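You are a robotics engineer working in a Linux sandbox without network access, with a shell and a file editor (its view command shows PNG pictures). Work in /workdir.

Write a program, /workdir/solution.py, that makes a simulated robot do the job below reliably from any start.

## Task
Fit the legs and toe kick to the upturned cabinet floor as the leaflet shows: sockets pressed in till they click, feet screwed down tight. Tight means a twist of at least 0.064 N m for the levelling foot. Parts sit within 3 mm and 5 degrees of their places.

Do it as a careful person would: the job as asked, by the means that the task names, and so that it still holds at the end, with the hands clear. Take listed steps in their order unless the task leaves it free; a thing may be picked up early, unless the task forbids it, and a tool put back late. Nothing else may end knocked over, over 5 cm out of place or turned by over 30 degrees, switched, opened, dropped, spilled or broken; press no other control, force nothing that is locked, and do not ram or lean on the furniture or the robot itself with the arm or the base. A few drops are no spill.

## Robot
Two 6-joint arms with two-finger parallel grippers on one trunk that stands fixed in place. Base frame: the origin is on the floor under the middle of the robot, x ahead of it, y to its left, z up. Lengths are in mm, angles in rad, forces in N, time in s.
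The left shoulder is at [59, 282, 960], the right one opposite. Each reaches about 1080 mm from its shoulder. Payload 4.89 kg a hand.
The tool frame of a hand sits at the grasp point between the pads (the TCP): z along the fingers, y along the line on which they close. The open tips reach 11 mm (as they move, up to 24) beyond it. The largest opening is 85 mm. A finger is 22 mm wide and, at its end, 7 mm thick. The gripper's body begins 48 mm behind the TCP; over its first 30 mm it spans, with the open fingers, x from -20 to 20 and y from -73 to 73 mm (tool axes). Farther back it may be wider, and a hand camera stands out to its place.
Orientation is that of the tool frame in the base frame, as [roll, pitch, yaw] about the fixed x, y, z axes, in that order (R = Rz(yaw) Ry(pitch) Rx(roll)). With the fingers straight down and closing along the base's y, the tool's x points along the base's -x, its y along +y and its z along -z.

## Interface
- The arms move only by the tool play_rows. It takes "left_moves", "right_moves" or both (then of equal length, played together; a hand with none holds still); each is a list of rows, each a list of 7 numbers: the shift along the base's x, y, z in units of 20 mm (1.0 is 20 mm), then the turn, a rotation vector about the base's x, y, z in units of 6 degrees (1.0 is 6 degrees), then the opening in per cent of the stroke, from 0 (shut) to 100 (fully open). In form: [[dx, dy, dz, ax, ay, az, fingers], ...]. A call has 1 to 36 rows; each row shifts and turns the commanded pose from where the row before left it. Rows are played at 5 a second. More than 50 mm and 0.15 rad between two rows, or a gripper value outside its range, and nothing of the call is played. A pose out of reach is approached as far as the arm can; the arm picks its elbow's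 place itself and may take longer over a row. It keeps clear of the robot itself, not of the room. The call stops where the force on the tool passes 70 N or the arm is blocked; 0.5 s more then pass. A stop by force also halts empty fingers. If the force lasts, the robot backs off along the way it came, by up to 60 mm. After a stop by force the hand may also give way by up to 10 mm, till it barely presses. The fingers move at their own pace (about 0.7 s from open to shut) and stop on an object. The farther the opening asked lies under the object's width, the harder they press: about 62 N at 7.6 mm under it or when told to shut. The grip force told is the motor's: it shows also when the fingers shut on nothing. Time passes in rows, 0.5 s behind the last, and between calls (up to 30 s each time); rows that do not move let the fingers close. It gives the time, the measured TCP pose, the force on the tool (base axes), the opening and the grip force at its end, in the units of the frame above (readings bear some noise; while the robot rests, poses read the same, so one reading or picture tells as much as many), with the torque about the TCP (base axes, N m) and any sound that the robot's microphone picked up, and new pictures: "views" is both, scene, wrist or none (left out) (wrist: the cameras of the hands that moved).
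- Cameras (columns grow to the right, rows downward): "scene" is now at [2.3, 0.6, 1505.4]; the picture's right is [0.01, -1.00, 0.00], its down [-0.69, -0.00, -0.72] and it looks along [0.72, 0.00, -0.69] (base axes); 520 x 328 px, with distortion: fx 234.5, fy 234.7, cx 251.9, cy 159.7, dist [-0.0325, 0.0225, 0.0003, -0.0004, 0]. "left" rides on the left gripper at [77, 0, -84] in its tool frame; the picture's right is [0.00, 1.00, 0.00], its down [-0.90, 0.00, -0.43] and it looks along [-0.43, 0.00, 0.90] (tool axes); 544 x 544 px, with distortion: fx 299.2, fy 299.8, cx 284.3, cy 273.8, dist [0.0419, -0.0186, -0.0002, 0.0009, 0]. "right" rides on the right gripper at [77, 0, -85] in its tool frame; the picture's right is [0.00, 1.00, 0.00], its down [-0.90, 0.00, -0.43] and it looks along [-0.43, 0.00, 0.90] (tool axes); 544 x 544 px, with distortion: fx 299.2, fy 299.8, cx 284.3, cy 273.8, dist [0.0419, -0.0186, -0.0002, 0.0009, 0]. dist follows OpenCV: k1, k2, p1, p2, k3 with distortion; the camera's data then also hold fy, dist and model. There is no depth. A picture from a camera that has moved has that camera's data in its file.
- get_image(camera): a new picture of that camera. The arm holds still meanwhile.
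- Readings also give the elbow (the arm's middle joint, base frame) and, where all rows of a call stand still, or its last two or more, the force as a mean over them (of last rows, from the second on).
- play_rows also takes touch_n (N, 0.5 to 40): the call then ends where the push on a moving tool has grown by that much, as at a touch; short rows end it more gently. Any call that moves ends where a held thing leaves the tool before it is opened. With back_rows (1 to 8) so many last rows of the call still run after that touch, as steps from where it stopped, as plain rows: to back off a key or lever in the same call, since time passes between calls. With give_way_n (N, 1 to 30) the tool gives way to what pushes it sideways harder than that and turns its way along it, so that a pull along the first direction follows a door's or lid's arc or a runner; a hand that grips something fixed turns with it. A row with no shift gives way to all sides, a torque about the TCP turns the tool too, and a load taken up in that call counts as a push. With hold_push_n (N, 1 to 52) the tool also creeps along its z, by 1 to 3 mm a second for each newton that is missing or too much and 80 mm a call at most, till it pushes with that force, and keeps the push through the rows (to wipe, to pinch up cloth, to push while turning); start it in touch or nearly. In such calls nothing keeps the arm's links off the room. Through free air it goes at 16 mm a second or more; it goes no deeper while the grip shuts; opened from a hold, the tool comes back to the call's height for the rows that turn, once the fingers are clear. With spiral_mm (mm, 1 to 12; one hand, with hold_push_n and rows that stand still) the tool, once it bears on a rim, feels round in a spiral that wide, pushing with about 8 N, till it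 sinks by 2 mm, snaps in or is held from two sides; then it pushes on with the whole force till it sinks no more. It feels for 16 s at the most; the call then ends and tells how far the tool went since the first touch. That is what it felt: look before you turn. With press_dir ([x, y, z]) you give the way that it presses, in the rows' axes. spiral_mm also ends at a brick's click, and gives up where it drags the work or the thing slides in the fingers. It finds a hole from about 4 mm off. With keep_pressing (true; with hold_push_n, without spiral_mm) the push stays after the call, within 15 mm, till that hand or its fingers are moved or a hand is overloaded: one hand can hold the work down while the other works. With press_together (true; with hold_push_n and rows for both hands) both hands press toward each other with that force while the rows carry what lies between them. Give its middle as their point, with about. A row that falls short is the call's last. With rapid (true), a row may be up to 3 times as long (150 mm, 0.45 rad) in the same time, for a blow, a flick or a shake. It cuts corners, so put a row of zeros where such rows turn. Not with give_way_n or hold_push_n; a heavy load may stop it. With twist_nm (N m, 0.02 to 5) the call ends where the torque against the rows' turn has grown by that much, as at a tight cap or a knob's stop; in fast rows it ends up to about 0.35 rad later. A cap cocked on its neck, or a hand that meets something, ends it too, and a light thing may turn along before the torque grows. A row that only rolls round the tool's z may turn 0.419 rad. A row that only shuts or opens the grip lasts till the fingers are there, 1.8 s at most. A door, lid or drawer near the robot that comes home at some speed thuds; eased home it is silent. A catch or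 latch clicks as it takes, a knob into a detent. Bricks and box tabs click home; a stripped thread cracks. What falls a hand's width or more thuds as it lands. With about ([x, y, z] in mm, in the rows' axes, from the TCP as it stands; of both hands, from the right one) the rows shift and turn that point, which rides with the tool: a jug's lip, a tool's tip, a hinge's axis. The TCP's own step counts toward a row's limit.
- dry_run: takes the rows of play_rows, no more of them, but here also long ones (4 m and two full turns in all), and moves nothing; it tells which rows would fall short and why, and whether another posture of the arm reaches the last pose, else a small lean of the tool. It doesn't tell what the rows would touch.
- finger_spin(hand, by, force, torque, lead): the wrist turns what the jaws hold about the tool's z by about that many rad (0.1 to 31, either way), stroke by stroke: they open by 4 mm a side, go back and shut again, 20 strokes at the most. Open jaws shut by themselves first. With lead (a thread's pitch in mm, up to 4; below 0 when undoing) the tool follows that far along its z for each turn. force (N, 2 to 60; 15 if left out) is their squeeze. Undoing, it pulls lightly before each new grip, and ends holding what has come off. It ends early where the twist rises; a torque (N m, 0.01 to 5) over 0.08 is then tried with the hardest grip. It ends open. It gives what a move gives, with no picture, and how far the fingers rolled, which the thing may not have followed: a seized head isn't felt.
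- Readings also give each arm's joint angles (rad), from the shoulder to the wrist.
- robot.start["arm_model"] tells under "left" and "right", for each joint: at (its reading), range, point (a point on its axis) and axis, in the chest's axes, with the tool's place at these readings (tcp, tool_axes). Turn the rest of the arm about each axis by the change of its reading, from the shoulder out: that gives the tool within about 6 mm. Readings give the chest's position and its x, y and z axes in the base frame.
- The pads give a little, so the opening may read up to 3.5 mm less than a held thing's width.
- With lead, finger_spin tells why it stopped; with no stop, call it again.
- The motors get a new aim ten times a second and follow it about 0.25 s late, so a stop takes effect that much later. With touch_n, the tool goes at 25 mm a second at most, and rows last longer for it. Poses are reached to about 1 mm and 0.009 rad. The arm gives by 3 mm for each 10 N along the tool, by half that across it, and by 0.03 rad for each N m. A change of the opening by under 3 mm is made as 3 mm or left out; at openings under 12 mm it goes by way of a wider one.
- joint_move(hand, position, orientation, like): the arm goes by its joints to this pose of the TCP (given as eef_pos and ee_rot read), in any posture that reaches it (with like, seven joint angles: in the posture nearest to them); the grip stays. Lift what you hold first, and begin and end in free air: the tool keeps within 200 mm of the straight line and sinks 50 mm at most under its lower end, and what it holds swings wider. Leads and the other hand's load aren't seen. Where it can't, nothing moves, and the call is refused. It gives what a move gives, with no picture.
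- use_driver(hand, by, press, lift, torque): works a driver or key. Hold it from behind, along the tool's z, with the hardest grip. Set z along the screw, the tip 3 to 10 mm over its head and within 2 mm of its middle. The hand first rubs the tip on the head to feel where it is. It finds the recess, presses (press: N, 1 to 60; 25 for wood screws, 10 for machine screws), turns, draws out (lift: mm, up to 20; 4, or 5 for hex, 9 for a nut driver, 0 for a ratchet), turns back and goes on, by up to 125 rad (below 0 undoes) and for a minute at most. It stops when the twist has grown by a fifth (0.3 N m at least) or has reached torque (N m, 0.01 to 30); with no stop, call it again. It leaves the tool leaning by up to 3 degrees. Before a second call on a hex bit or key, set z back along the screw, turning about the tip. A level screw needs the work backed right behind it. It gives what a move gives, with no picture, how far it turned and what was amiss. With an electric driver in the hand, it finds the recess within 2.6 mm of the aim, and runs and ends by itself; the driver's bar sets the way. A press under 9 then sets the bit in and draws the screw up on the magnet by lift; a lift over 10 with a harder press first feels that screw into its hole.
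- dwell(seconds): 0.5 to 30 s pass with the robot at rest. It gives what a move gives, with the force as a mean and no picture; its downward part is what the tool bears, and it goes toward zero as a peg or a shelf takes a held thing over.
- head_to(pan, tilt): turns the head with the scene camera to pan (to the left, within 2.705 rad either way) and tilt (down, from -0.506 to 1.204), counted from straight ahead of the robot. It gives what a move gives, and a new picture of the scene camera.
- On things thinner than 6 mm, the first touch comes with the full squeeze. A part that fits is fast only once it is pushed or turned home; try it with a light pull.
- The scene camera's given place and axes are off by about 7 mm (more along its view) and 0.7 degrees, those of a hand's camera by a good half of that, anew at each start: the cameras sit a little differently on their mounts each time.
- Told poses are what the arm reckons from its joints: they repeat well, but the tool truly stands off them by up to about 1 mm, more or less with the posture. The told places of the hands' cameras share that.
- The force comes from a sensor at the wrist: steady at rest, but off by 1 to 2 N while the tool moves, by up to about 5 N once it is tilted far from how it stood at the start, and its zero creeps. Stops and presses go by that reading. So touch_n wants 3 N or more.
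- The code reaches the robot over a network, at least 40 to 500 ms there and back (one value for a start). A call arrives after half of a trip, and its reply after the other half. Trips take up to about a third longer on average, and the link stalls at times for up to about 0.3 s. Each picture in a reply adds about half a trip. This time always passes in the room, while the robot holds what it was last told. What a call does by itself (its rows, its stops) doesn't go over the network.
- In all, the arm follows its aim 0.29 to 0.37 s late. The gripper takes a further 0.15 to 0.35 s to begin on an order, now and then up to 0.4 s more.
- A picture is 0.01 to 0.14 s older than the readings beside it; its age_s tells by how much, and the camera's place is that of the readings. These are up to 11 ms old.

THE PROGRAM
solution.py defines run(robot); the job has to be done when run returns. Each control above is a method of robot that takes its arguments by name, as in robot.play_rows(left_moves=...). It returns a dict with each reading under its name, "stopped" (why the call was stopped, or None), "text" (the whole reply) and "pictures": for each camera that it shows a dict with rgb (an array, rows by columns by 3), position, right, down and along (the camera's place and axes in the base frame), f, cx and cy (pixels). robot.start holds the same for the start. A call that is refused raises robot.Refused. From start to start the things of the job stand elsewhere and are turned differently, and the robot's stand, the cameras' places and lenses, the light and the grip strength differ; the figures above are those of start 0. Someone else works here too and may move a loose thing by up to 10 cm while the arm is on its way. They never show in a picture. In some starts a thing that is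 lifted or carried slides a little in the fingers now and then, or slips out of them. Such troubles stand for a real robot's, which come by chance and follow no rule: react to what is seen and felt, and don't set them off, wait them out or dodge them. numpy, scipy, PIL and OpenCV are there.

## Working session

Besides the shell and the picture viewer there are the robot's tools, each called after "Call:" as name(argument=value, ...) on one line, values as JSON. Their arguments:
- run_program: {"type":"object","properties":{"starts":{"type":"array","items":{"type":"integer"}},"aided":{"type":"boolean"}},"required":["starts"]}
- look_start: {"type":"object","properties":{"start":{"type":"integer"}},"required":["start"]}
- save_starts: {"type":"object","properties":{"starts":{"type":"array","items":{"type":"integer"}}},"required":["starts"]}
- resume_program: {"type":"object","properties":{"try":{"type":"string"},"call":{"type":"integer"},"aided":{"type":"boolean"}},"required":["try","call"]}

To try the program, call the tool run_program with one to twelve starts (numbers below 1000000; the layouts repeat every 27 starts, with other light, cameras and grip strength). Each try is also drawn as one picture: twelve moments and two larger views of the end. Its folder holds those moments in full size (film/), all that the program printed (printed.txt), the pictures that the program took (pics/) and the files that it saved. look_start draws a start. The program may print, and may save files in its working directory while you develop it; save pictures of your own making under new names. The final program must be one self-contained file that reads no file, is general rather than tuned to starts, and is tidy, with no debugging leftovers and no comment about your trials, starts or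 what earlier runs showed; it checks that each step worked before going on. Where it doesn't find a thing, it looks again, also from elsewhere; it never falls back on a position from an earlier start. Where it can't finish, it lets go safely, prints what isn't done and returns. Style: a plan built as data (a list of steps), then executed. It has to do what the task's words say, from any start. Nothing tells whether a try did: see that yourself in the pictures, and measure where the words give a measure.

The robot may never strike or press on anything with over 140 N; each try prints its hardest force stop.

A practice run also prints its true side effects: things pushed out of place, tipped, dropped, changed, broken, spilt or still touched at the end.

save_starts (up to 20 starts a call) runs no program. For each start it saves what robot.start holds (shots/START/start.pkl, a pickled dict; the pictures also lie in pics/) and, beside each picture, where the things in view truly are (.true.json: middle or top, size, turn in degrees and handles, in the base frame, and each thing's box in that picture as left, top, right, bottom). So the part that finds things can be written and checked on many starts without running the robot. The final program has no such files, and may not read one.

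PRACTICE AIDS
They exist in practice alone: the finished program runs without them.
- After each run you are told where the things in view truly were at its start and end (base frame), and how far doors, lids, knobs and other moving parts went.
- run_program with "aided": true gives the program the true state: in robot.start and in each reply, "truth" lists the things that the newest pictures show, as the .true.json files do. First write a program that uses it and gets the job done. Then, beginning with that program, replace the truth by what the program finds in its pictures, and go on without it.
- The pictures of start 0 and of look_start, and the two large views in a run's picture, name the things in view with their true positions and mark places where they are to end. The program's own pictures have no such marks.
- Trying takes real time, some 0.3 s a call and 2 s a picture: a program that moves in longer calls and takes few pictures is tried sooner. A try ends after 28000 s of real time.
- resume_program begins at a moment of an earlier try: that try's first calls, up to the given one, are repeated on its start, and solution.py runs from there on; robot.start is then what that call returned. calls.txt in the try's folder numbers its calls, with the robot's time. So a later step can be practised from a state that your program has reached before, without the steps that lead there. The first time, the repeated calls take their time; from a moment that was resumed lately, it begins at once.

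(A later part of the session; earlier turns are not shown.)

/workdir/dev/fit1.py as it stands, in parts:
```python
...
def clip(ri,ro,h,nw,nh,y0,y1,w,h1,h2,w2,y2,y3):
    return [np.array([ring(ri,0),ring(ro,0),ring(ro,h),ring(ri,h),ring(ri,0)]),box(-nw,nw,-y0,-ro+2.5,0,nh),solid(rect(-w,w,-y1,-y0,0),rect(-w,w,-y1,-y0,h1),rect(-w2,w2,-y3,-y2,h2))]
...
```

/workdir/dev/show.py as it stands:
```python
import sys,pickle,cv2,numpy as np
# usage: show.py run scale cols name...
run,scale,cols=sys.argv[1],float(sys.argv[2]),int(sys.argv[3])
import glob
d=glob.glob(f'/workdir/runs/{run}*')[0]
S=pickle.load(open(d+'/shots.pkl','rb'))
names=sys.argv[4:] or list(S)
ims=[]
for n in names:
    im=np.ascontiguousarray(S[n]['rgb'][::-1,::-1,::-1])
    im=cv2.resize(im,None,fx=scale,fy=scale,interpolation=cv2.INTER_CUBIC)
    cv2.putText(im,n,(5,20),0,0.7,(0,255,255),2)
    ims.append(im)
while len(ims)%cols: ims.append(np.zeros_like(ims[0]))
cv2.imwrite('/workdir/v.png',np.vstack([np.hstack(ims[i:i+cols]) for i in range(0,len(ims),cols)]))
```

```bash
cd /workdir && python dev/show.py 007_start0 0.9 4 over85 after over-125 leg-125 legin-125 leg85 clip85 clipon85 clip-125 foot foot1 spun2; grep -h -o "stopped in row.*" runs/00[6-9]*/printed.txt | sed 's/[0-9.-]\+/N/g' | cut -c1-260 | sort | uniq -c | sort -rn | head -20; cat runs/009_start0/printed.txt | cut -c1-200 | head -70
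```

```text
      4 stopped in row N (left hand): the force on the tool changed by as much as was asked; the commanded pose now lies on the row's line, as far along as the tool got {}
      3 stopped in row N (right hand): the force on the tool changed by as much as was asked; the commanded pose now lies on the row's line, as far along as the tool got {}
      2 stopped in row N (left hand): the force on the tool changed by as much as was asked; the commanded pose now lies on the row's line, as far along as the tool got ['stopped in row N (left hand)']
      1 stopped in row N (right hand): the torque grew by the amount asked; th 
      1 stopped in row N (right hand): the force on the tool changed by as muc 
      1 stopped in row N (right hand): it sank and bears again, or is held from two sides; the commanded pose is now the measured one {}
      1 stopped in row N (right hand): it sank and bears again, or is held from two sides; the commanded pose is now the measured one ['the right tool went since the first touch', 'stopped in row N (right hand)']
      1 stopped in row N (left hand): it sank and bears again, or is held from two sides; the commanded pose is now the measured one {'heard': 'snap'}
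      1 stopped in row N (left hand): it sank and bears again, or is held from two sides; the commanded pose is now the measured one ['the left tool went since the first touch', 'heard', 'stopped in row N (left hand)']
start t=281.8 [ 804.8 -124.7  895.2] q6 12.0 F [-1.8  0.1  6.1] Tz 0.010 48.8 60.7  
turn 2.80 t=284.4 [ 805.2 -125.   893.8] q6 172.1 F [-1.3  0.9  5.4] Tz 0.010 48.8 27.6  
       [([806.0, -125.0, 874.0], -173.0, 0)] [([825.0, -20.0, 759.0], -90.0, 0)]
back t=291.1 [ 804.9 -124.4  891.1] q6 -148.5 F [-0.1  0.7  0.5] Tz 0.010 49.6 29.6  
turn 8.40 t=294.7 [ 804.9 -124.3  888.6] q6 172.0 F [-1.9  1.4  0.1] Tz 0.020 49.6 29.8  
       [([805.0, -125.0, 871.0], -133.0, 0)] [([825.0, -20.0, 759.0], -90.0, 0)]
back t=301.0 [ 804.9 -124.6  888.9] q6 -148.4 F [-0.2  0.6  0.3] Tz 0.000 49.6 30.3  
turn 14.00 t=304.6 [ 804.9 -124.5  886.2] q6 172.3 F [-1.   0.8  2.4] Tz 0.020 49.6 30.3  
       [([805.0, -125.0, 868.0], -94.0, 0)] [([825.0, -20.0, 759.0], -90.0, 0)]
back t=310.8 [ 804.8 -124.6  886. ] q6 -148.6 F [-0.5  1.2 -0.2] Tz 0.000 49.2 24.1  
turn 17.60 t=313.4 [ 804.2 -124.8  884.2] q6 57.8 F [-1.8 -1.3  3.4] Tz 0.010 49.2 23.8  
       [([805.0, -125.0, 867.0], 60.0, 0)] [([825.0, -20.0, 759.0], -90.0, 0)]
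step 17.67 t=315.2 [ 804.5 -124.8  884.2] q6 61.7 F [-3.1  0.1  1.4] Tz 0.030 49.2 24.5  
step 17.74 t=316.8 [ 804.5 -125.   884.2] q6 65.7 F [-3.3  0.3  1.2] Tz 0.010 49.2 24.1  
step 17.81 t=318.4 [ 804.5 -124.9  884.1] q6 70.0 F [-2.4  0.1  1.1] Tz 0.030 49.2 24.4  
step 17.88 t=320.0 [ 804.5 -124.8  884.1] q6 73.9 F [-3.2 -0.4  1.7] Tz 0.020 49.2 24.4  
step 17.95 t=321.6 [ 804.5 -124.9  884. ] q6 78.0 F [-3.1  0.   1.4] Tz 0.020 49.2 24.1  
step 18.02 t=323.1 [ 804.6 -124.9  884. ] q6 81.8 F [-3.   0.3  1.1] Tz 0.020 49.2 24.6  
step 18.09 t=324.8 [ 804.6 -124.8  884. ] q6 85.8 F [-2.8  0.5  1. ] Tz 0.020 49.2 24.4  
step 18.16 t=326.3 [ 804.7 -124.7  883.9] q6 89.9 F [-3.3  0.4  1.2] Tz 0.020 49.2 24.0  
step 18.23 t=327.9 [ 804.7 -124.5  883.9] q6 94.0 F [-3.6  0.   1.1] Tz 0.030 49.2 24.3  
step 18.30 t=329.5 [ 804.8 -124.4  884. ] q6 97.9 F [-3.2  0.1  0.1] Tz 0.010 49.2 24.7  
step 18.37 t=331.1 [ 804.7 -124.3  884. ] q6 101.9 F [-2.6  0.3  0.3] Tz 0.020 49.2 24.2  
step 18.44 t=332.7 [ 804.7 -124.2  883.9] q6 105.8 F [-1.8  0.6 -0.4] Tz 0.000 49.2 24.5  
step 18.51 t=334.3 [ 804.4 -124.2  883.9] q6 110.0 F [-2.4  0.   0.1] Tz 0.020 49.2 24.2  
step 18.58 t=335.9 [ 804.9 -124.1  883.9] q6 113.7 F [-2.9  0.9  0.7] Tz 0.060 49.2 23.3  
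step 18.65 t=337.5 [ 804.8 -124.4  883.9] q6 117.8 F [-3.8  1.7 -0.5] Tz 0.060 49.2 23.8  
step 18.72 t=339.1 [ 805.1 -124.2  883.9] q6 121.7 F [-1.9  0.9  0.1] Tz 0.080 49.2 23.7  
step 18.79 t=340.7 [ 804.7 -124.1  883.8] q6 125.6 F [-1.7  0.7  0.5] Tz 0.100 49.2 24.0  
step 18.86 t=342.3 [ 805.  -124.1  883.8] q6 129.5 F [-1.4  0.8  0.6] Tz 0.110 49.2 24.1  
step 18.93 t=343.9 [ 805.  -124.1  883.8] q6 133.5 F [-0.4  0.4 -0.2] Tz 0.120 49.2 23.7  
step 19.00 t=345.5 [ 804.9 -124.2  883.8] q6 137.4 F [-0.7  0.4 -0.2] Tz 0.280 49.2 23.8  
step 19.07 t=347.1 [ 804.8 -124.2  883.9] q6 140.7 F [-0.7 -0.4  0.6] Tz 0.720 49.2 24.6  
       [([805.0, -125.0, 866.0], -23.0, 0)] [([825.0, -20.0, 759.0], -90.0, 0)]
open t=348.7 [ 804.8 -124.2  884. ] q6 141.7 F [0.  0.3 0.2] Tz -0.010 64.8 0.1  
shut t=350.3 [ 804.8 -124.2  884.2] q6 141.7 F [-0.1  0.1  0.6] Tz 0.000 49.2 25.5  
again t=352.0 [ 804.8 -124.2  884.2] q6 143.2 F [-0.2  0.2  0.7] Tz 0.000 49.2 25.1  
again t=353.6 [ 804.9 -124.2  884.2] q6 144.2 F [0.1 0.4 0.2] Tz 0.010 49.2 25.3  
again t=355.2 [ 804.9 -124.2  884.2] q6 145.2 F [0.4 0.2 0.4] Tz 0.000 49.2 24.9  
again t=356.8 [ 804.8 -124.2  884.2] q6 146.4 F [ 0.2  0.4 -0.1] Tz 0.020 49.2 25.1  
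       [([805.0, -125.0, 866.0], -16.0, 0)] [([825.0, -20.0, 759.0], -90.0, 0)]
grip t=376.4 p [ 668.2 -401.4  790.5] rv [  4.9 -19.6  29.7] F [-1.5  0.7  1. ] T [-0.13 -0.18 -0.04] w 49.2 60.8 None {}
[([806.0, 86.0, 886.0], -180.0, 0)]
touch t=387.9 [806.1  85.6 896.7] q6 -4.5 F [-1.   1.5  1.1] Tz -0.050 49.2 61.5 stopped in row 6 (right hand): the force on the tool changed by as muc 
       [([806.0, 85.0, 875.0], -180.0, 0)] [([825.0, -20.0, 759.0], -90.0, 0)]
load t=389.4 [806.   85.6 896.6] q6 -4.5 F [-1.3  1.5  3.8] Tz -0.060 49.2 60.9  
turn t=391.4 [806.2  85.7 896.2] q6 45.7 F [ 0.2 -0.2  3.8] Tz 0.020 49.2 27.2  
back t=397.3 [806.   85.7 894.2] q6 -72.6 F [-1.2  1.2  0. ] Tz -0.070 49.2 24.7  
lean turn t=401.7 [805.2  85.4 893.3] q6 45.7 F [-1.8 -1.4  3. ] Tz 0.030 49.2 25.0  
back t=407.8 [806.3  85.6 892.9] q6 -72.8 F [-1.5  1.5  0.6] Tz -0.070 49.2 24.6  
lean turn t=411.4 [805.5  85.4 892.1] q6 45.8 F [-1.1 -1.5  3.3] Tz 0.010 49.2 24.7  
back t=417.5 [805.7  85.4 891.2] q6 -72.7 F [-1.5  0.7 -0.3] Tz -0.070 49.2 23.7  
lean turn t=421.1 [805.8  85.5 890.4] q6 45.8 F [-0.7 -0.3  3.9] Tz 0.000 49.2 24.5  
back t=427.6 [806.1  85.7 890.1] q6 -72.7 F [-1.1  0.4 -0.1] Tz -0.050 49.2 25.0  
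lean turn t=431.2 [805.7  85.1 889. ] q6 45.8 F [-0.7 -1.6  3.3] Tz 0.020 49.2 30.0  
back t=437.6 [806.1  85.4 888.7] q6 -72.7 F [-1.2  1.2 -0.9] Tz -0.040 49.2 30.0  
lean turn t=441.3 [805.6  85.2 887.9] q6 45.9 F [-1.3 -0.4  4.1] Tz -0.020 49.2 30.4  
back t=447.3 [805.3  85.7 886.4] q6 -72.9 F [-1.3  1.2  0.3] Tz -0.050 49.2 24.4  
lean turn t=450.9 [805.8  85.2 885.7] q6 45.7 F [ 0.2 -0.6  0.3] Tz 0.000 49.2 24.2  
back t=456.5 [806.   85.5 885.6] q6 -72.7 F [-1.1  1.2 -0.2] Tz -0.040 49.6 30.1  
lean turn t=460.1 [805.8  84.9 884.7] q6 45.9 F [-0.5 -1.3  3.1] Tz 0.020 49.6 30.0  
back t=465.4 [805.7  85.7 884.7] q6 -72.9 F [-1.2  1.2  2.6] Tz -0.050 49.2 30.4  
lean turn t=469.1 [805.7  85.5 883.8] q6 46.0 F [-0.7 -0.1  3.8] Tz 0.010 49.2 30.0  
back t=475.3 [805.6  85.6 882.6] q6 -72.6 F [-1.9  0.7  0.6] Tz -0.050 49.2 24.4  
lean turn t=479.0 [805.7  85.5 881.9] q6 45.8 F [-0.5 -0.9  1.9] Tz 0.070 49.2 24.1  
back t=484.6 [805.4  85.6 881.6] q6 -72.8 F [-0.6  0.7  0.5] Tz -0.020 49.6 30.0  
lean turn t=486.3 [806.1  85.9 881.6] q6 -41.1 F [0.7 0.2 0.2] Tz 0.070 49.6 30.7 stopped in row 6 (right hand): the torque grew by the amount asked; th 
       [([807.0, 86.0, 866.0], 173.0, 0)] [([824.0, -20.0, 759.0], -91.0, 0)]
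[([824.0, -20.0, 759.0], -91.0, 0)] [([795.0, -124.0, 815.0], -95.0, 0), ([800.0, 86.0, 815.0], -90.0, 0)] [([658.0, -243.0, 768.0], 33.0, 0), ([807.0, 86.0, 866.0], 175.0, 0), ([802.0, -124.0, 866.0]
```

View /workdir/v.png

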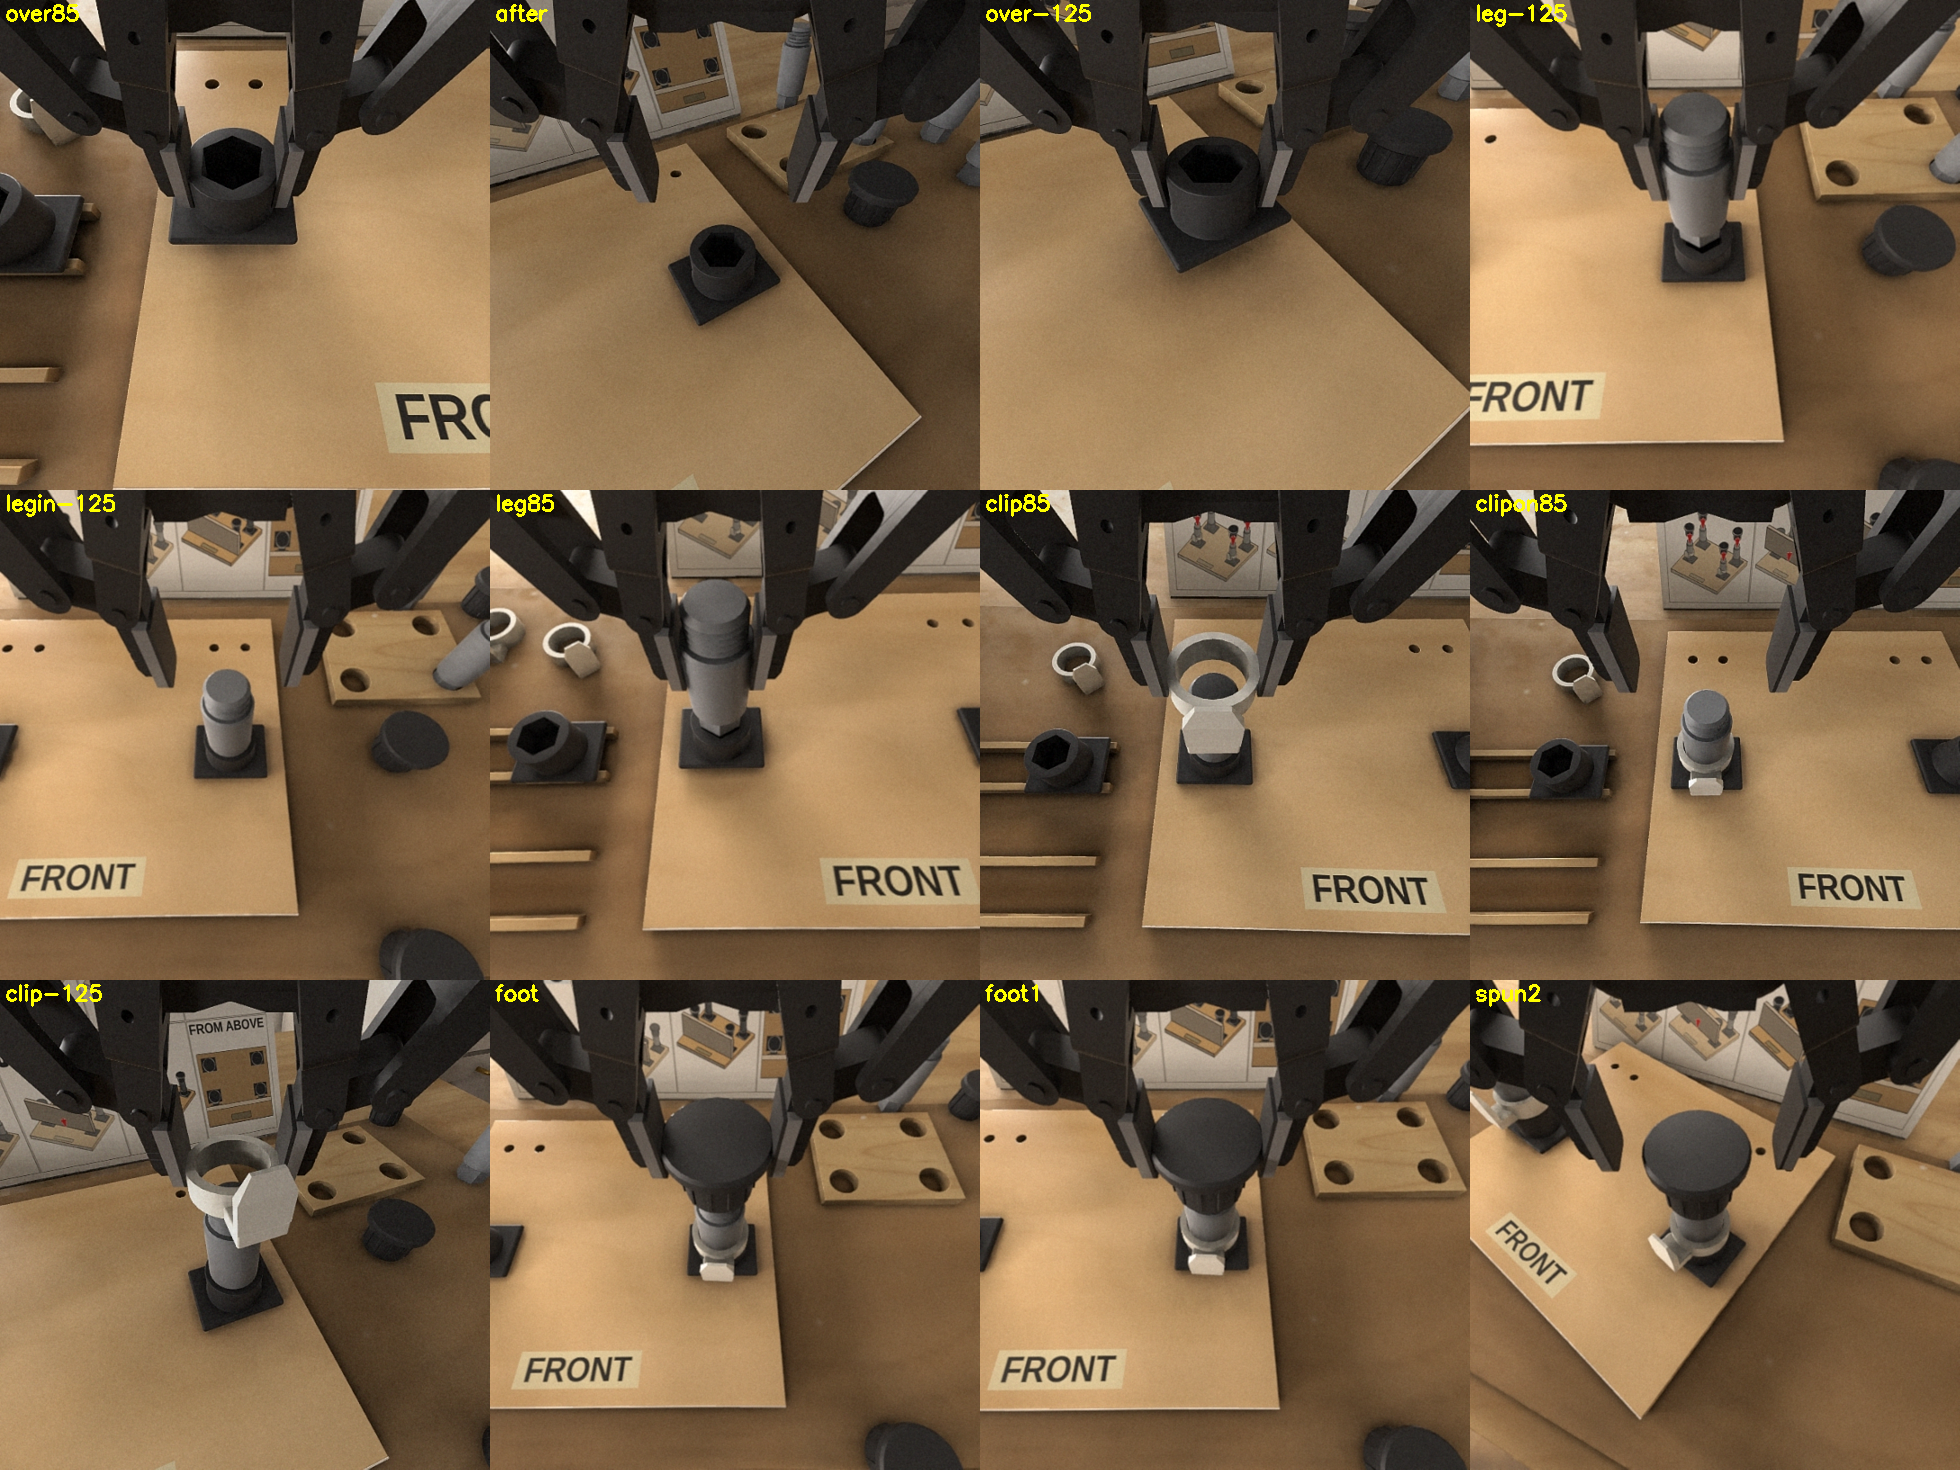

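```bash
cd /workdir && ls runs/009_start0 runs/009_start0/pics runs/009_start0/film | head -50; head -c 1500 runs/009_start0/calls.txt; echo; tail -c 800 runs/009_start0/calls.txt; cat runs/009_start0/pics/*.json | head -c 1500; du -sh runs; df -h /workdir | tail -1
```

```text
runs/009_start0:
calls.txt
film
film.png
pics
printed.txt
shots.pkl
solution.py

runs/009_start0/film:
00_0s.png
01_41s.png
02_69s.png
03_92s.png
04_116s.png
05_161s.png
06_199s.png
07_260s.png
08_305s.png
09_357s.png
10_438s.png
11_496s.png

runs/009_start0/pics:
157_scene.json
157_scene.png
160_scene.json
160_scene.png
163_scene.json
163_scene.png
166_scene.json
166_scene.png
189_scene.json
189_scene.png
196_scene.json
196_scene.png
213_right.json
213_right.png
215_scene.json
215_scene.png
241_scene.json
241_scene.png
248_scene.json
248_scene.png
1 1.4 s play_rows
2 2.8 s play_rows
3 4.3 s play_rows
4 5.9 s play_rows
5 8.8 s play_rows
6 10.4 s play_rows
7 12.9 s play_rows
8 15.2 s play_rows
9 16.8 s play_rows
10 16.9 s get_image
11 34.8 s play_rows
12 35.8 s play_rows
13 38.2 s play_rows
14 39.5 s play_rows
15 39.6 s get_image
16 40.8 s play_rows
17 42.8 s play_rows
18 44.4 s play_rows
19 46.0 s play_rows
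20 48.6 s play_rows
21 50.2 s play_rows
22 53.5 s play_rows
23 54.9 s play_rows
24 56.5 s play_rows
25 56.6 s get_image
26 63.5 s play_rows
27 64.5 s play_rows
28 66.4 s play_rows
29 67.6 s play_rows
30 67.7 s get_image
31 68.9 s play_rows
32 72.1 s play_rows
33 73.1 s play_rows
34 74.7 s play_rows
35 76.3 s play_rows
36 79.4 s play_rows
37 80.8 s play_rows
38 82.4 s play_rows
39 85.4 s play_rows
40 86.8 s play_rows
41 89.0 s play_rows
42 90.2 s play_rows
43 91.8 s play_rows
44 91.9 s get_image
45 93.6 s play_rows
46 97.1 s play_rows
47 99.8 s play_rows
48 102.3 s play_rows
49 103.3 s play_rows
50 106.0 s play_rows
51 107.2 s play_rows
52 107.3 s get_image
53 108.3 s play_rows
54 110.3 s play_rows
55 111.7 s play_rows
56 113.3 s play_rows
57 116.1 s play_rows
58 117.5 s play_rows
59 120.7 s play_rows
60 121.9 s play_rows
61 123.9 s play_rows
62 124.0 s get_image
63 126.7 s play_rows
64 144.1 s play_rows
65 146.7 s play_rows
66 149.3 s play_rows
67 150.3 s play_rows
68 152.5 s play_rows
69 153.7 s play_rows
70 153.8 s get_image
71 154.9 s play_rows
72 158.0 s play_rows
73 159.0 s play_rows
74 160.6 s play_rows
75 161.
ay_rows
179 382.4 s play_rows
180 383.3 s play_rows
181 385.9 s play_rows
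182 386.0 s get_image
183 387.9 s play_rows
184 388.0 s get_image
185 389.4 s play_rows
186 391.4 s play_rows
187 397.3 s play_rows
188 401.7 s play_rows
189 407.8 s play_rows
190 411.4 s play_rows
191 417.5 s play_rows
192 421.1 s play_rows
193 427.6 s play_rows
194 431.2 s play_rows
195 437.6 s play_rows
196 441.3 s play_rows
197 447.3 s play_rows
198 450.9 s play_rows
199 456.5 s play_rows
200 460.1 s play_rows
201 465.4 s play_rows
202 469.1 s play_rows
203 475.3 s play_rows
204 479.0 s play_rows
205 484.6 s play_rows
206 486.3 s play_rows
207 486.4 s get_image
208 487.9 s play_rows
209 489.1 s play_rows
210 490.1 s play_rows
211 493.0 s play_rows
212 494.0 s play_rows
213 495.6 s play_rows
214 495.8 s get_image
{"position": [2.0, 0.6, 1505.4], "right": [0.0062, -1.0, 0.0], "down": [-0.69, -0.0043, -0.7238], "along": [0.7238, 0.0045, -0.69], "f": 234.5, "cx": 251.9, "cy": 159.7, "fy": 234.7, "dist": [-0.0325, 0.0225, 0.0003, -0.0004, 0], "model": "radial", "age_s": 0.052}{"position": [2.2, 0.6, 1505.4], "right": [0.0062, -1.0, 0.0], "down": [-0.6901, -0.0043, -0.7237], "along": [0.7237, 0.0045, -0.6901], "f": 234.5, "cx": 251.9, "cy": 159.7, "fy": 234.7, "dist": [-0.0325, 0.0225, 0.0003, -0.0004, 0], "model": "radial", "age_s": 0.039}{"position": [2.2, 0.6, 1505.4], "right": [0.0062, -1.0, 0.0], "down": [-0.6901, -0.0043, -0.7237], "along": [0.7237, 0.0045, -0.6901], "f": 234.5, "cx": 251.9, "cy": 159.7, "fy": 234.7, "dist": [-0.0325, 0.0225, 0.0003, -0.0004, 0], "model": "radial", "age_s": 0.053}{"position": [2.1, 0.5, 1505.4], "right": [0.0062, -1.0, 0.0], "down": [-0.6901, -0.0043, -0.7237], "along": [0.7237, 0.0045, -0.6901], "f": 234.5, "cx": 251.9, "cy": 159.7, "fy": 234.7, "dist": [-0.0325, 0.0225, 0.0003, -0.0004, 0], "model": "radial", "age_s": 0.042}{"position":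 [2.2, 0.5, 1505.4], "right": [0.0062, -1.0, 0.0], "down": [-0.6901, -0.0043, -0.7237], "along": [0.7237, 0.0045, -0.6901], "f": 234.5, "cx": 251.9, "cy": 159.7, "fy": 234.7, "dist": [-0.0325, 0.0225, 0.0003, -0.0004, 0], "model": "radial", "age_s": 0.032}{"position": [2.3, 0.5, 1505.4], "right": [0.0062, -1.0, 0.0], "down": [-0.6901, -0.0043, -0.7237], "along": [0.7237, 0.0045, -0.6901], "f": 234.5, "cx": 251.9, "cy487M	runs
/dev/vda        252G  2.0G   80G   3% /
```

```bash
mkdir -p /workdir/src && cd /workdir && cat > src/00_head.py <<'E'
"""Fits sockets, legs, clips, feet and the toe kick to the upturned cabinet floor.

The hand cameras find every part by fitting its shape to the edges in their pictures. Each part is then
gripped in a way that suits both where it lies and where it goes, measured again in the hand, put in by
feel, and checked. Lengths are in mm, angles in rad, forces in N; a pose is a 4 x 4 matrix.
"""
import itertools
import math
from dataclasses import dataclass, field
from functools import cached_property, lru_cache

import cv2
import numpy as np
from scipy import ndimage
from scipy.optimize import least_squares
from scipy.spatial.transform import Rotation

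DEG = math.pi / 180
X, Y, Z = np.eye(3)
TABLE_TOP, MAT_TOP, PANEL_TOP = 740.0, 750.0, 768.0


class Setback(Exception):
    """An action did not come off; the step may be tried again."""


E
cat > src/10_geometry.py <<'E'
# ---------------------------------------------------------------- poses

def length(v):
    return np.linalg.norm(v, axis=-1)


def unit(v):
    return v / np.maximum(length(v), 1e-12)[..., None]


def angle_between(a, b):
    return np.arctan2(length(np.cross(a, b)), (a * b).sum(-1))


def frame(axes=np.eye(3), origin=(0, 0, 0)):
    """Pose, or stack of poses, with these axes (as columns) and this origin."""
    axes, origin = np.asarray(axes, float), np.asarray(origin, float)
    pose = np.zeros(np.broadcast_shapes(axes.shape[:-2], origin.shape[:-1]) + (4, 4))
    pose[..., :3, :3], pose[..., :3, 3], pose[..., 3, 3] = axes, origin, 1
    return pose


def shift(by):
    return frame(origin=by)


def turn(axis, angle=1.0, about=(0, 0, 0)):
    """Turn by the rotation vector axis * angle about a point."""
    vector = np.asarray(angle)[..., None] * axis
    axes = Rotation.from_rotvec(vector.reshape(-1, 3)).as_matrix().reshape(vector.shape + (3,))
    return frame(axes, about - axes @ np.asarray(about, float))


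def inverse(pose):
    return np.linalg.inv(pose)


def carried(pose, points):
    """Points given in a pose's frame, expressed in the outer frame."""
    return points @ np.swapaxes(pose[..., :3, :3], -1, -2) + pose[..., None, :3, 3]


def place_of(pose):
    return pose[..., :3, 3]


def axis_of(pose):
    return pose[..., :3, 2]


def yaw_of(pose):
    return math.atan2(pose[1, 0] - pose[0, 1], pose[0, 0] + pose[1, 1])


def turn_between(a, b):
    """Rotation vector that takes the axes of a to those of b."""
    return Rotation.from_matrix(b[..., :3, :3] @ np.swapaxes(a[..., :3, :3], -1, -2)).as_rotvec()


def swing(a, b):
    """Shortest turn that takes direction a to direction b."""
    return turn(unit(np.cross(a, b) + 1e-9 * X), angle_between(a, b))


def wrapped(angle, period=2 * math.pi):
    return (angle + period / 2) % period - period / 2


# ---------------------------------------------------------------- shapes

def circle(radius, z, x=0.0, y=0.0, count=24):
    a = np.arange(count) * 2 * math.pi / count
    return np.c_[x + radius * np.cos(a), y + radius * np.sin(a), np.full(count, z)]


def hexagon(across, z, count=24):
    """Hexagon with two flats facing along x, drawn with as many points as a circle."""
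    a = np.arange(count) * 2 * math.pi / count
    points = circle(across / 2, z, count=count)
    points[:, :2] /= np.cos(wrapped(a, math.pi / 3))[:, None]
    return points


def rectangle(x0, x1, y0, y1, z):
    return np.array([[x0, y0, z], [x1, y0, z], [x1, y1, z], [x0, y1, z]], float)


def loft(*outlines):
    """Closed solid through a row of outlines."""
    ends = [np.broadcast_to(outline.mean(0), outline.shape) for outline in (outlines[0], outlines[-1])]
    return np.array([ends[0], *outlines, ends[1]])


def box(x0, x1, y0, y1, z0, z1):
    return loft(rectangle(x0, x1, y0, y1, z0), rectangle(x0, x1, y0, y1, z1))


def rod(radius, z0, z1, x=0.0, y=0.0, count=24):
    return loft(circle(radius, z0, x, y, count), circle(radius, z1, x, y, count))


class Mesh:
    """Faces of some solids, and points along those edges that can show in a picture."""

    def __init__(self, solids, spacing=2.0):
        quads, edges, sides, first = [], [], [], 0
        for solid in solids:
            beside = np.roll(solid, -1, 1)
            quads.append(np.stack([solid[:-1], beside[:-1], beside[1:], solid[1:]], 2).reshape(-1, 4, 3))
            face = first + np.arange(len(quads[-1])).reshape(len(solid) - 1, -1)
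            first += face.size
            for ends, axis in ((solid[1:], 1), (beside[:-1], 0)):
                edges.append(np.stack([solid[:-1], ends], 2).reshape(-1, 2, 3))
                sides.append(np.c_[np.roll(face, 1, axis).ravel(), face.ravel()])
        quads, edges, sides = np.vstack(quads), np.vstack(edges), np.vstack(sides)
        self.normals = unit(np.cross(quads[:, 2] - quads[:, 0], quads[:, 3] - quads[:, 1]))
        self.levels = (self.normals * quads.mean(1)).sum(1)
        self.fences = np.cross(self.normals[:, None], np.roll(quads, -1, 1) - quads)
        self.fence_levels = (self.fences * quads).sum(2)
        run = edges[:, 1] - edges[:, 0]
        flatness = (self.normals[sides[:, 0]] * self.normals[sides[:, 1]]).sum(1)
        counts = np.where((length(run) > 0.3) & (flatness < 0.9999), np.ceil(length(run) / spacing), 0)
        edge = np.repeat(np.arange(len(edges)), counts.astype(int))
        along = np.concatenate([(np.arange(count) + 0.5) / count for count in counts if count])
        self.points = edges[edge, 0] + run[edge] * along[:, None]
        self.tangents, self.sides, self.sharp = unit(run[edge]), sides[edge], flatness[edge] < 0.85

    def hides(self, eye, points):
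        facing = self.normals @ eye > self.levels
        normals, fences, rays = self.normals[facing], self.fences[facing], points - eye
        reach = (self.levels[facing] - normals @ eye) / np.minimum(rays @ normals.T, -1e-9)
        ray, face = np.nonzero(reach < 1 - 0.5 / length(rays)[:, None])
        hits = eye + rays[ray] * reach[ray, face, None]
        inside = np.einsum('ijk,ik->ij', fences[face], hits) >= self.fence_levels[facing][face] - 1e-6
        return np.bincount(ray[inside.all(1)], minlength=len(points)) > 0

    def shown(self, eye):
        """Points, directions and outline flags of the edges that an eye (in the mesh's frame) sees."""
        facing = (self.normals @ eye > self.levels)[self.sides]
        outline = facing[:, 0] != facing[:, 1]
        index = np.flatnonzero(outline | (self.sharp & facing[:, 0]))
        index = index[~self.hides(eye, self.points[index])]
        return self.points[index], self.tangents[index], outline[index]


E
cat > src/30_arm.py <<'E'
# ---------------------------------------------------------------- arms

SHOULDER = np.array([60.0, 420.0, 960.0])
UPPER_ARM, FOREARM, WRIST_OFFSET, WRIST_LINK, HAND_LENGTH = 425.0, 392.0, 133.3, 100.0, 242.0
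ROLL_LIMIT = 170 * DEG
DOWN = np.diag([-1.0, 1.0, -1.0])
OPEN = 85.0


@dataclass
class Posture:
    """How an arm stands to hold its tool at a pose."""
    spare: np.ndarray       # reach left over
    roll: np.ndarray        # angle of the last joint
    bend: np.ndarray        # how far the tool points out of the arm's plane
    joints: np.ndarray      # points along the wrist and the forearm's end

    def possible(self, spare=12.0):
        return (self.spare > spare) & (self.spare < 480) & (abs(self.roll) < ROLL_LIMIT) & (self.bend < 62 * DEG)


class Arm:
    def __init__(self, robot, name):
        self.robot, self.name = robot, name
        self.side = 1 if name == 'left' else -1
        self.base = SHOULDER * [1, self.side, 1]
        self.opening = OPEN
        self.mount = np.eye(4)
        self.holding, self.in_hand = None, None
        self.read(robot.start)

    def read(self, reply):
        axes = Rotation.from_euler('xyz', reply[self.name + '_ee_rot']).as_matrix()
        self.pose = frame(axes, reply[self.name + '_eef_pos'])
        self.force = np.array(reply[self.name + '_force'], float)
        self.torque = np.array(reply[self.name + '_torque'], float)
        self.width = reply[self.name + '_grip_width']
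        self.stopped = reply['stopped'] or ''
        self.heard = reply.get('heard') or ''
        self.reply = reply

    def posture(self, pose):
        along = axis_of(pose)
        wrist = place_of(pose) - HAND_LENGTH * along
        out = wrist - self.base
        aside = np.arcsin(np.minimum(WRIST_OFFSET / length(out[..., :2]), 1))
        heading = np.arctan2(out[..., 1], out[..., 0]) + self.side * aside
        across = np.stack([-np.sin(heading), np.cos(heading), np.zeros_like(heading)], -1)
        link = unit(np.cross(along, across))
        bent = wrist - WRIST_LINK * link
        forearm_end = bent + self.side * WRIST_OFFSET * across
        return Posture(
            spare=UPPER_ARM + FOREARM - length(forearm_end - self.base),
            roll=np.arctan2((link * pose[..., :3, 1]).sum(-1), -(link * pose[..., :3, 0]).sum(-1)),
            bend=abs(math.pi / 2 - angle_between(along, across)),
            joints=np.stack([wrist, (wrist + bent) / 2, bent, (bent + forearm_end) / 2, forearm_end], -2))

    def between(self, a, b, parts):
        """Poses these parts of the way from a to b, with the last joint turning within its range."""
        tilt = turn_between(np.eye(4), swing(axis_of(a), axis_of(b)))
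        poses = frame((turn(tilt, parts) @ a)[:, :3, :3], place_of(a) + np.outer(parts, place_of(b - a)))
        rolls = np.interp(parts, [0, 1], [self.posture(a).roll, self.posture(b).roll])
        return poses @ turn(Z, rolls - self.posture(poses).roll)

    def line(self, a, b, step=46.0, turn_step=0.14):
        """One pose a row from a to b, starting and ending at half speed."""
        probe = self.between(a, b, np.linspace(0, 1, 9))
        turning = 8 * length(turn_between(probe[:-1], probe[1:])).max()
        steps = np.ones(math.ceil(max(length(place_of(b - a)) / step, turning / turn_step)) + 1)
        steps[[0, -1]] = 0.5
        return self.between(a, b, np.cumsum(steps) / steps.sum())

    def through(self, poses, step=46.0):
        stops = [self.pose, *poses]
        return np.concatenate([self.line(a, b, step) for a, b in zip(stops, stops[1:])])

    def play(self, path=(), opening=None, rest=0, **options):
        """Plays a path and then some rows at rest; tells whether it ran to its end."""
        if opening is not None:
            self.opening = float(np.clip(opening, 0, OPEN))
        poses = np.array([self.pose, *path])
        poses = np.concatenate([poses, poses[-1:].repeat(rest, 0)])
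        rows = np.c_[np.diff(place_of(poses), axis=0) / 20, turn_between(poses[:-1], poses[1:]) / (6 * DEG),
                     np.full(len(poses) - 1, 100 * self.opening / OPEN)]
        for first in range(0, len(rows), 36):
            asked = {key: value for key, value in options.items() if key != 'views' or first + 36 >= len(rows)}
            self.read(self.robot.play_rows(**{self.name + '_moves': rows[first:first + 36].tolist()}, **asked))
            if self.stopped:
                break
        return not self.stopped

    def at(self, pose, within=4.0):
        return length(place_of(pose - self.pose)) < within and length(turn_between(pose, self.pose)) < 3 * DEG

    def pointing_down(self, point, yaw=0.0, spare=25.0):
        """Pose with the fingers down at a point, leaning outward only as far as the reach demands."""
        outward = unit((point - self.base) * [1, 1, 0])
        leans = turn(np.cross(outward, Z), np.arange(0, 50, 3) * DEG)
        poses = frame((leans @ turn(Z, yaw))[:, :3, :3] @ DOWN, point)
        return poses[np.argmax(np.r_[self.posture(poses).spare[:-1] > spare, True])]

    def parking(self):
        return frame(DOWN, [440, self.side * 600, 1010])


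E
cat > dev/t_arm.py <<'E'
import pickle,sys
src=''.join(open(f'/workdir/src/{f}').read() for f in ('00_head.py','10_geometry.py','30_arm.py'))
exec(src)
class R: pass
for i in range(0,12):
    r=R(); r.start=pickle.load(open(f'/workdir/shots/{i}/start.pkl','rb'))
    for n in ('left','right'):
        A=Arm(r,n); P=A.posture(A.pose); q=r.start[n+'_joint angles']; m=r.start['arm_model'][n]
        d=math.sqrt(425**2+392**2+2*425*392*math.cos(q[3]))
        print(n,round(float(P.roll),3),q[6],round(float(P.spare),1),round(817-d,1),(P.joints[-1]-[0,0,960]).round(),m['point'][4])
a=A.pose;b=A.pointing_down(np.array([950,100,950.]),-2.0)
L=A.line(a,b); print(len(L),abs(L[-1]-b).max(),A.posture(L).roll.round(2),A.posture(L).spare.round(),length(turn_between(L[:-1],L[1:])).round(3))
E
python dev/t_arm.py
```

```text
left -0.005 0.003 187.9 188.6 [618. 416. 290.] [617.6, 410.5, 290.1]
right -0.81 -0.812 423.2 423.0 [ 243. -612.  291.] [247.9, -607.6, 290.8]
left 0.186 -0.188 300.5 300.6 [472. 498. 301.] [473.6, 491.9, 300.9]
right 0.277 0.276 243.2 242.9 [ 481. -301.  371.] [479.4, -294.6, 371.7]
left 0.032 -0.033 295.7 295.5 [490. 433. 294.] [490.2, 426.8, 294.5]
right 0.123 0.122 239.2 238.9 [ 508. -365.  360.] [507.6, -358.5, 360.6]
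left 0.051 -0.052 259.5 259.7 [531. 443. 297.] [531.3, 437.1, 296.6]
right -0.819 -0.82 436.1 436.2 [ 234. -606.  284.] [238.4, -601.4, 283.7]
left 0.105 -0.106 201.1 201.0 [567. 473. 346.] [567.1, 467.4, 346.5]
right 0.095 0.094 312.3 312.3 [ 480. -380.  277.] [479.2, -373.2, 277.0]
left -0.154 0.152 284.1 284.3 [439. 361. 370.] [438.0, 354.9, 369.9]
right -0.844 -0.846 428.5 428.7 [ 240. -622.  279.] [244.5, -618.1, 278.7]
left 0.035 -0.037 238.9 239.5 [521. 436. 348.] [521.0, 429.4, 348.3]
right 0.139 0.138 242.4 242.3 [ 502. -359.  362.] [501.4, -352.3, 361.5]
left -0.042 0.04 215.9 215.7 [593. 398. 278.] [592.5, 392.0, 277.6]
right 0.036 0.035 202.9 202.9 [ 547. -403.  374.] [546.9, -396.4, 374.0]
left -0.221 0.22 269.7 269.9 [463. 330. 359.] [461.8, 324.0, 359.2]
right -0.91 -0.911 419.0 419.4 [ 218. -623.  303.] [223.4, -619.2, 303.4]
left -0.051 0.051 255.1 255.5 [520. 396. 322.] [519.1, 389.6, 322.0]
right 0.008 0.005 306.1 305.9 [ 443. -418.  339.] [442.5, -411.1, 338.6]
left -0.124 0.122 295.3 295.5 [429. 373. 365.] [428.3, 367.0, 365.4]
right 0.148 0.147 245.2 245.0 [ 495. -356.  366.] [493.6, -349.4, 366.1]
left -0.211 0.208 264.2 263.9 [459. 335. 373.] [458.0, 328.7, 372.7]
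right -0.112 -0.113 257.6 257.6 [ 507. -470.  332.] [508.1, -463.5, 332.0]
18 7.468362595020039e-10 [-0.04  0.11  0.26  0.41  0.56  0.71  0.85  1.    1.15  1.3   1.45  1.6
  1.75  1.89  2.04  2.19  2.34  2.41] [255. 249. 242. 235. 226. 217. 206. 195. 182. 168. 153. 137. 119. 101.
  81.  60.  38.  26.] [0.117 0.118 0.119 0.12  0.121 0.122 0.123 0.124 0.125 0.127 0.128 0.129
 0.131 0.132 0.134 0.135 0.068]
```

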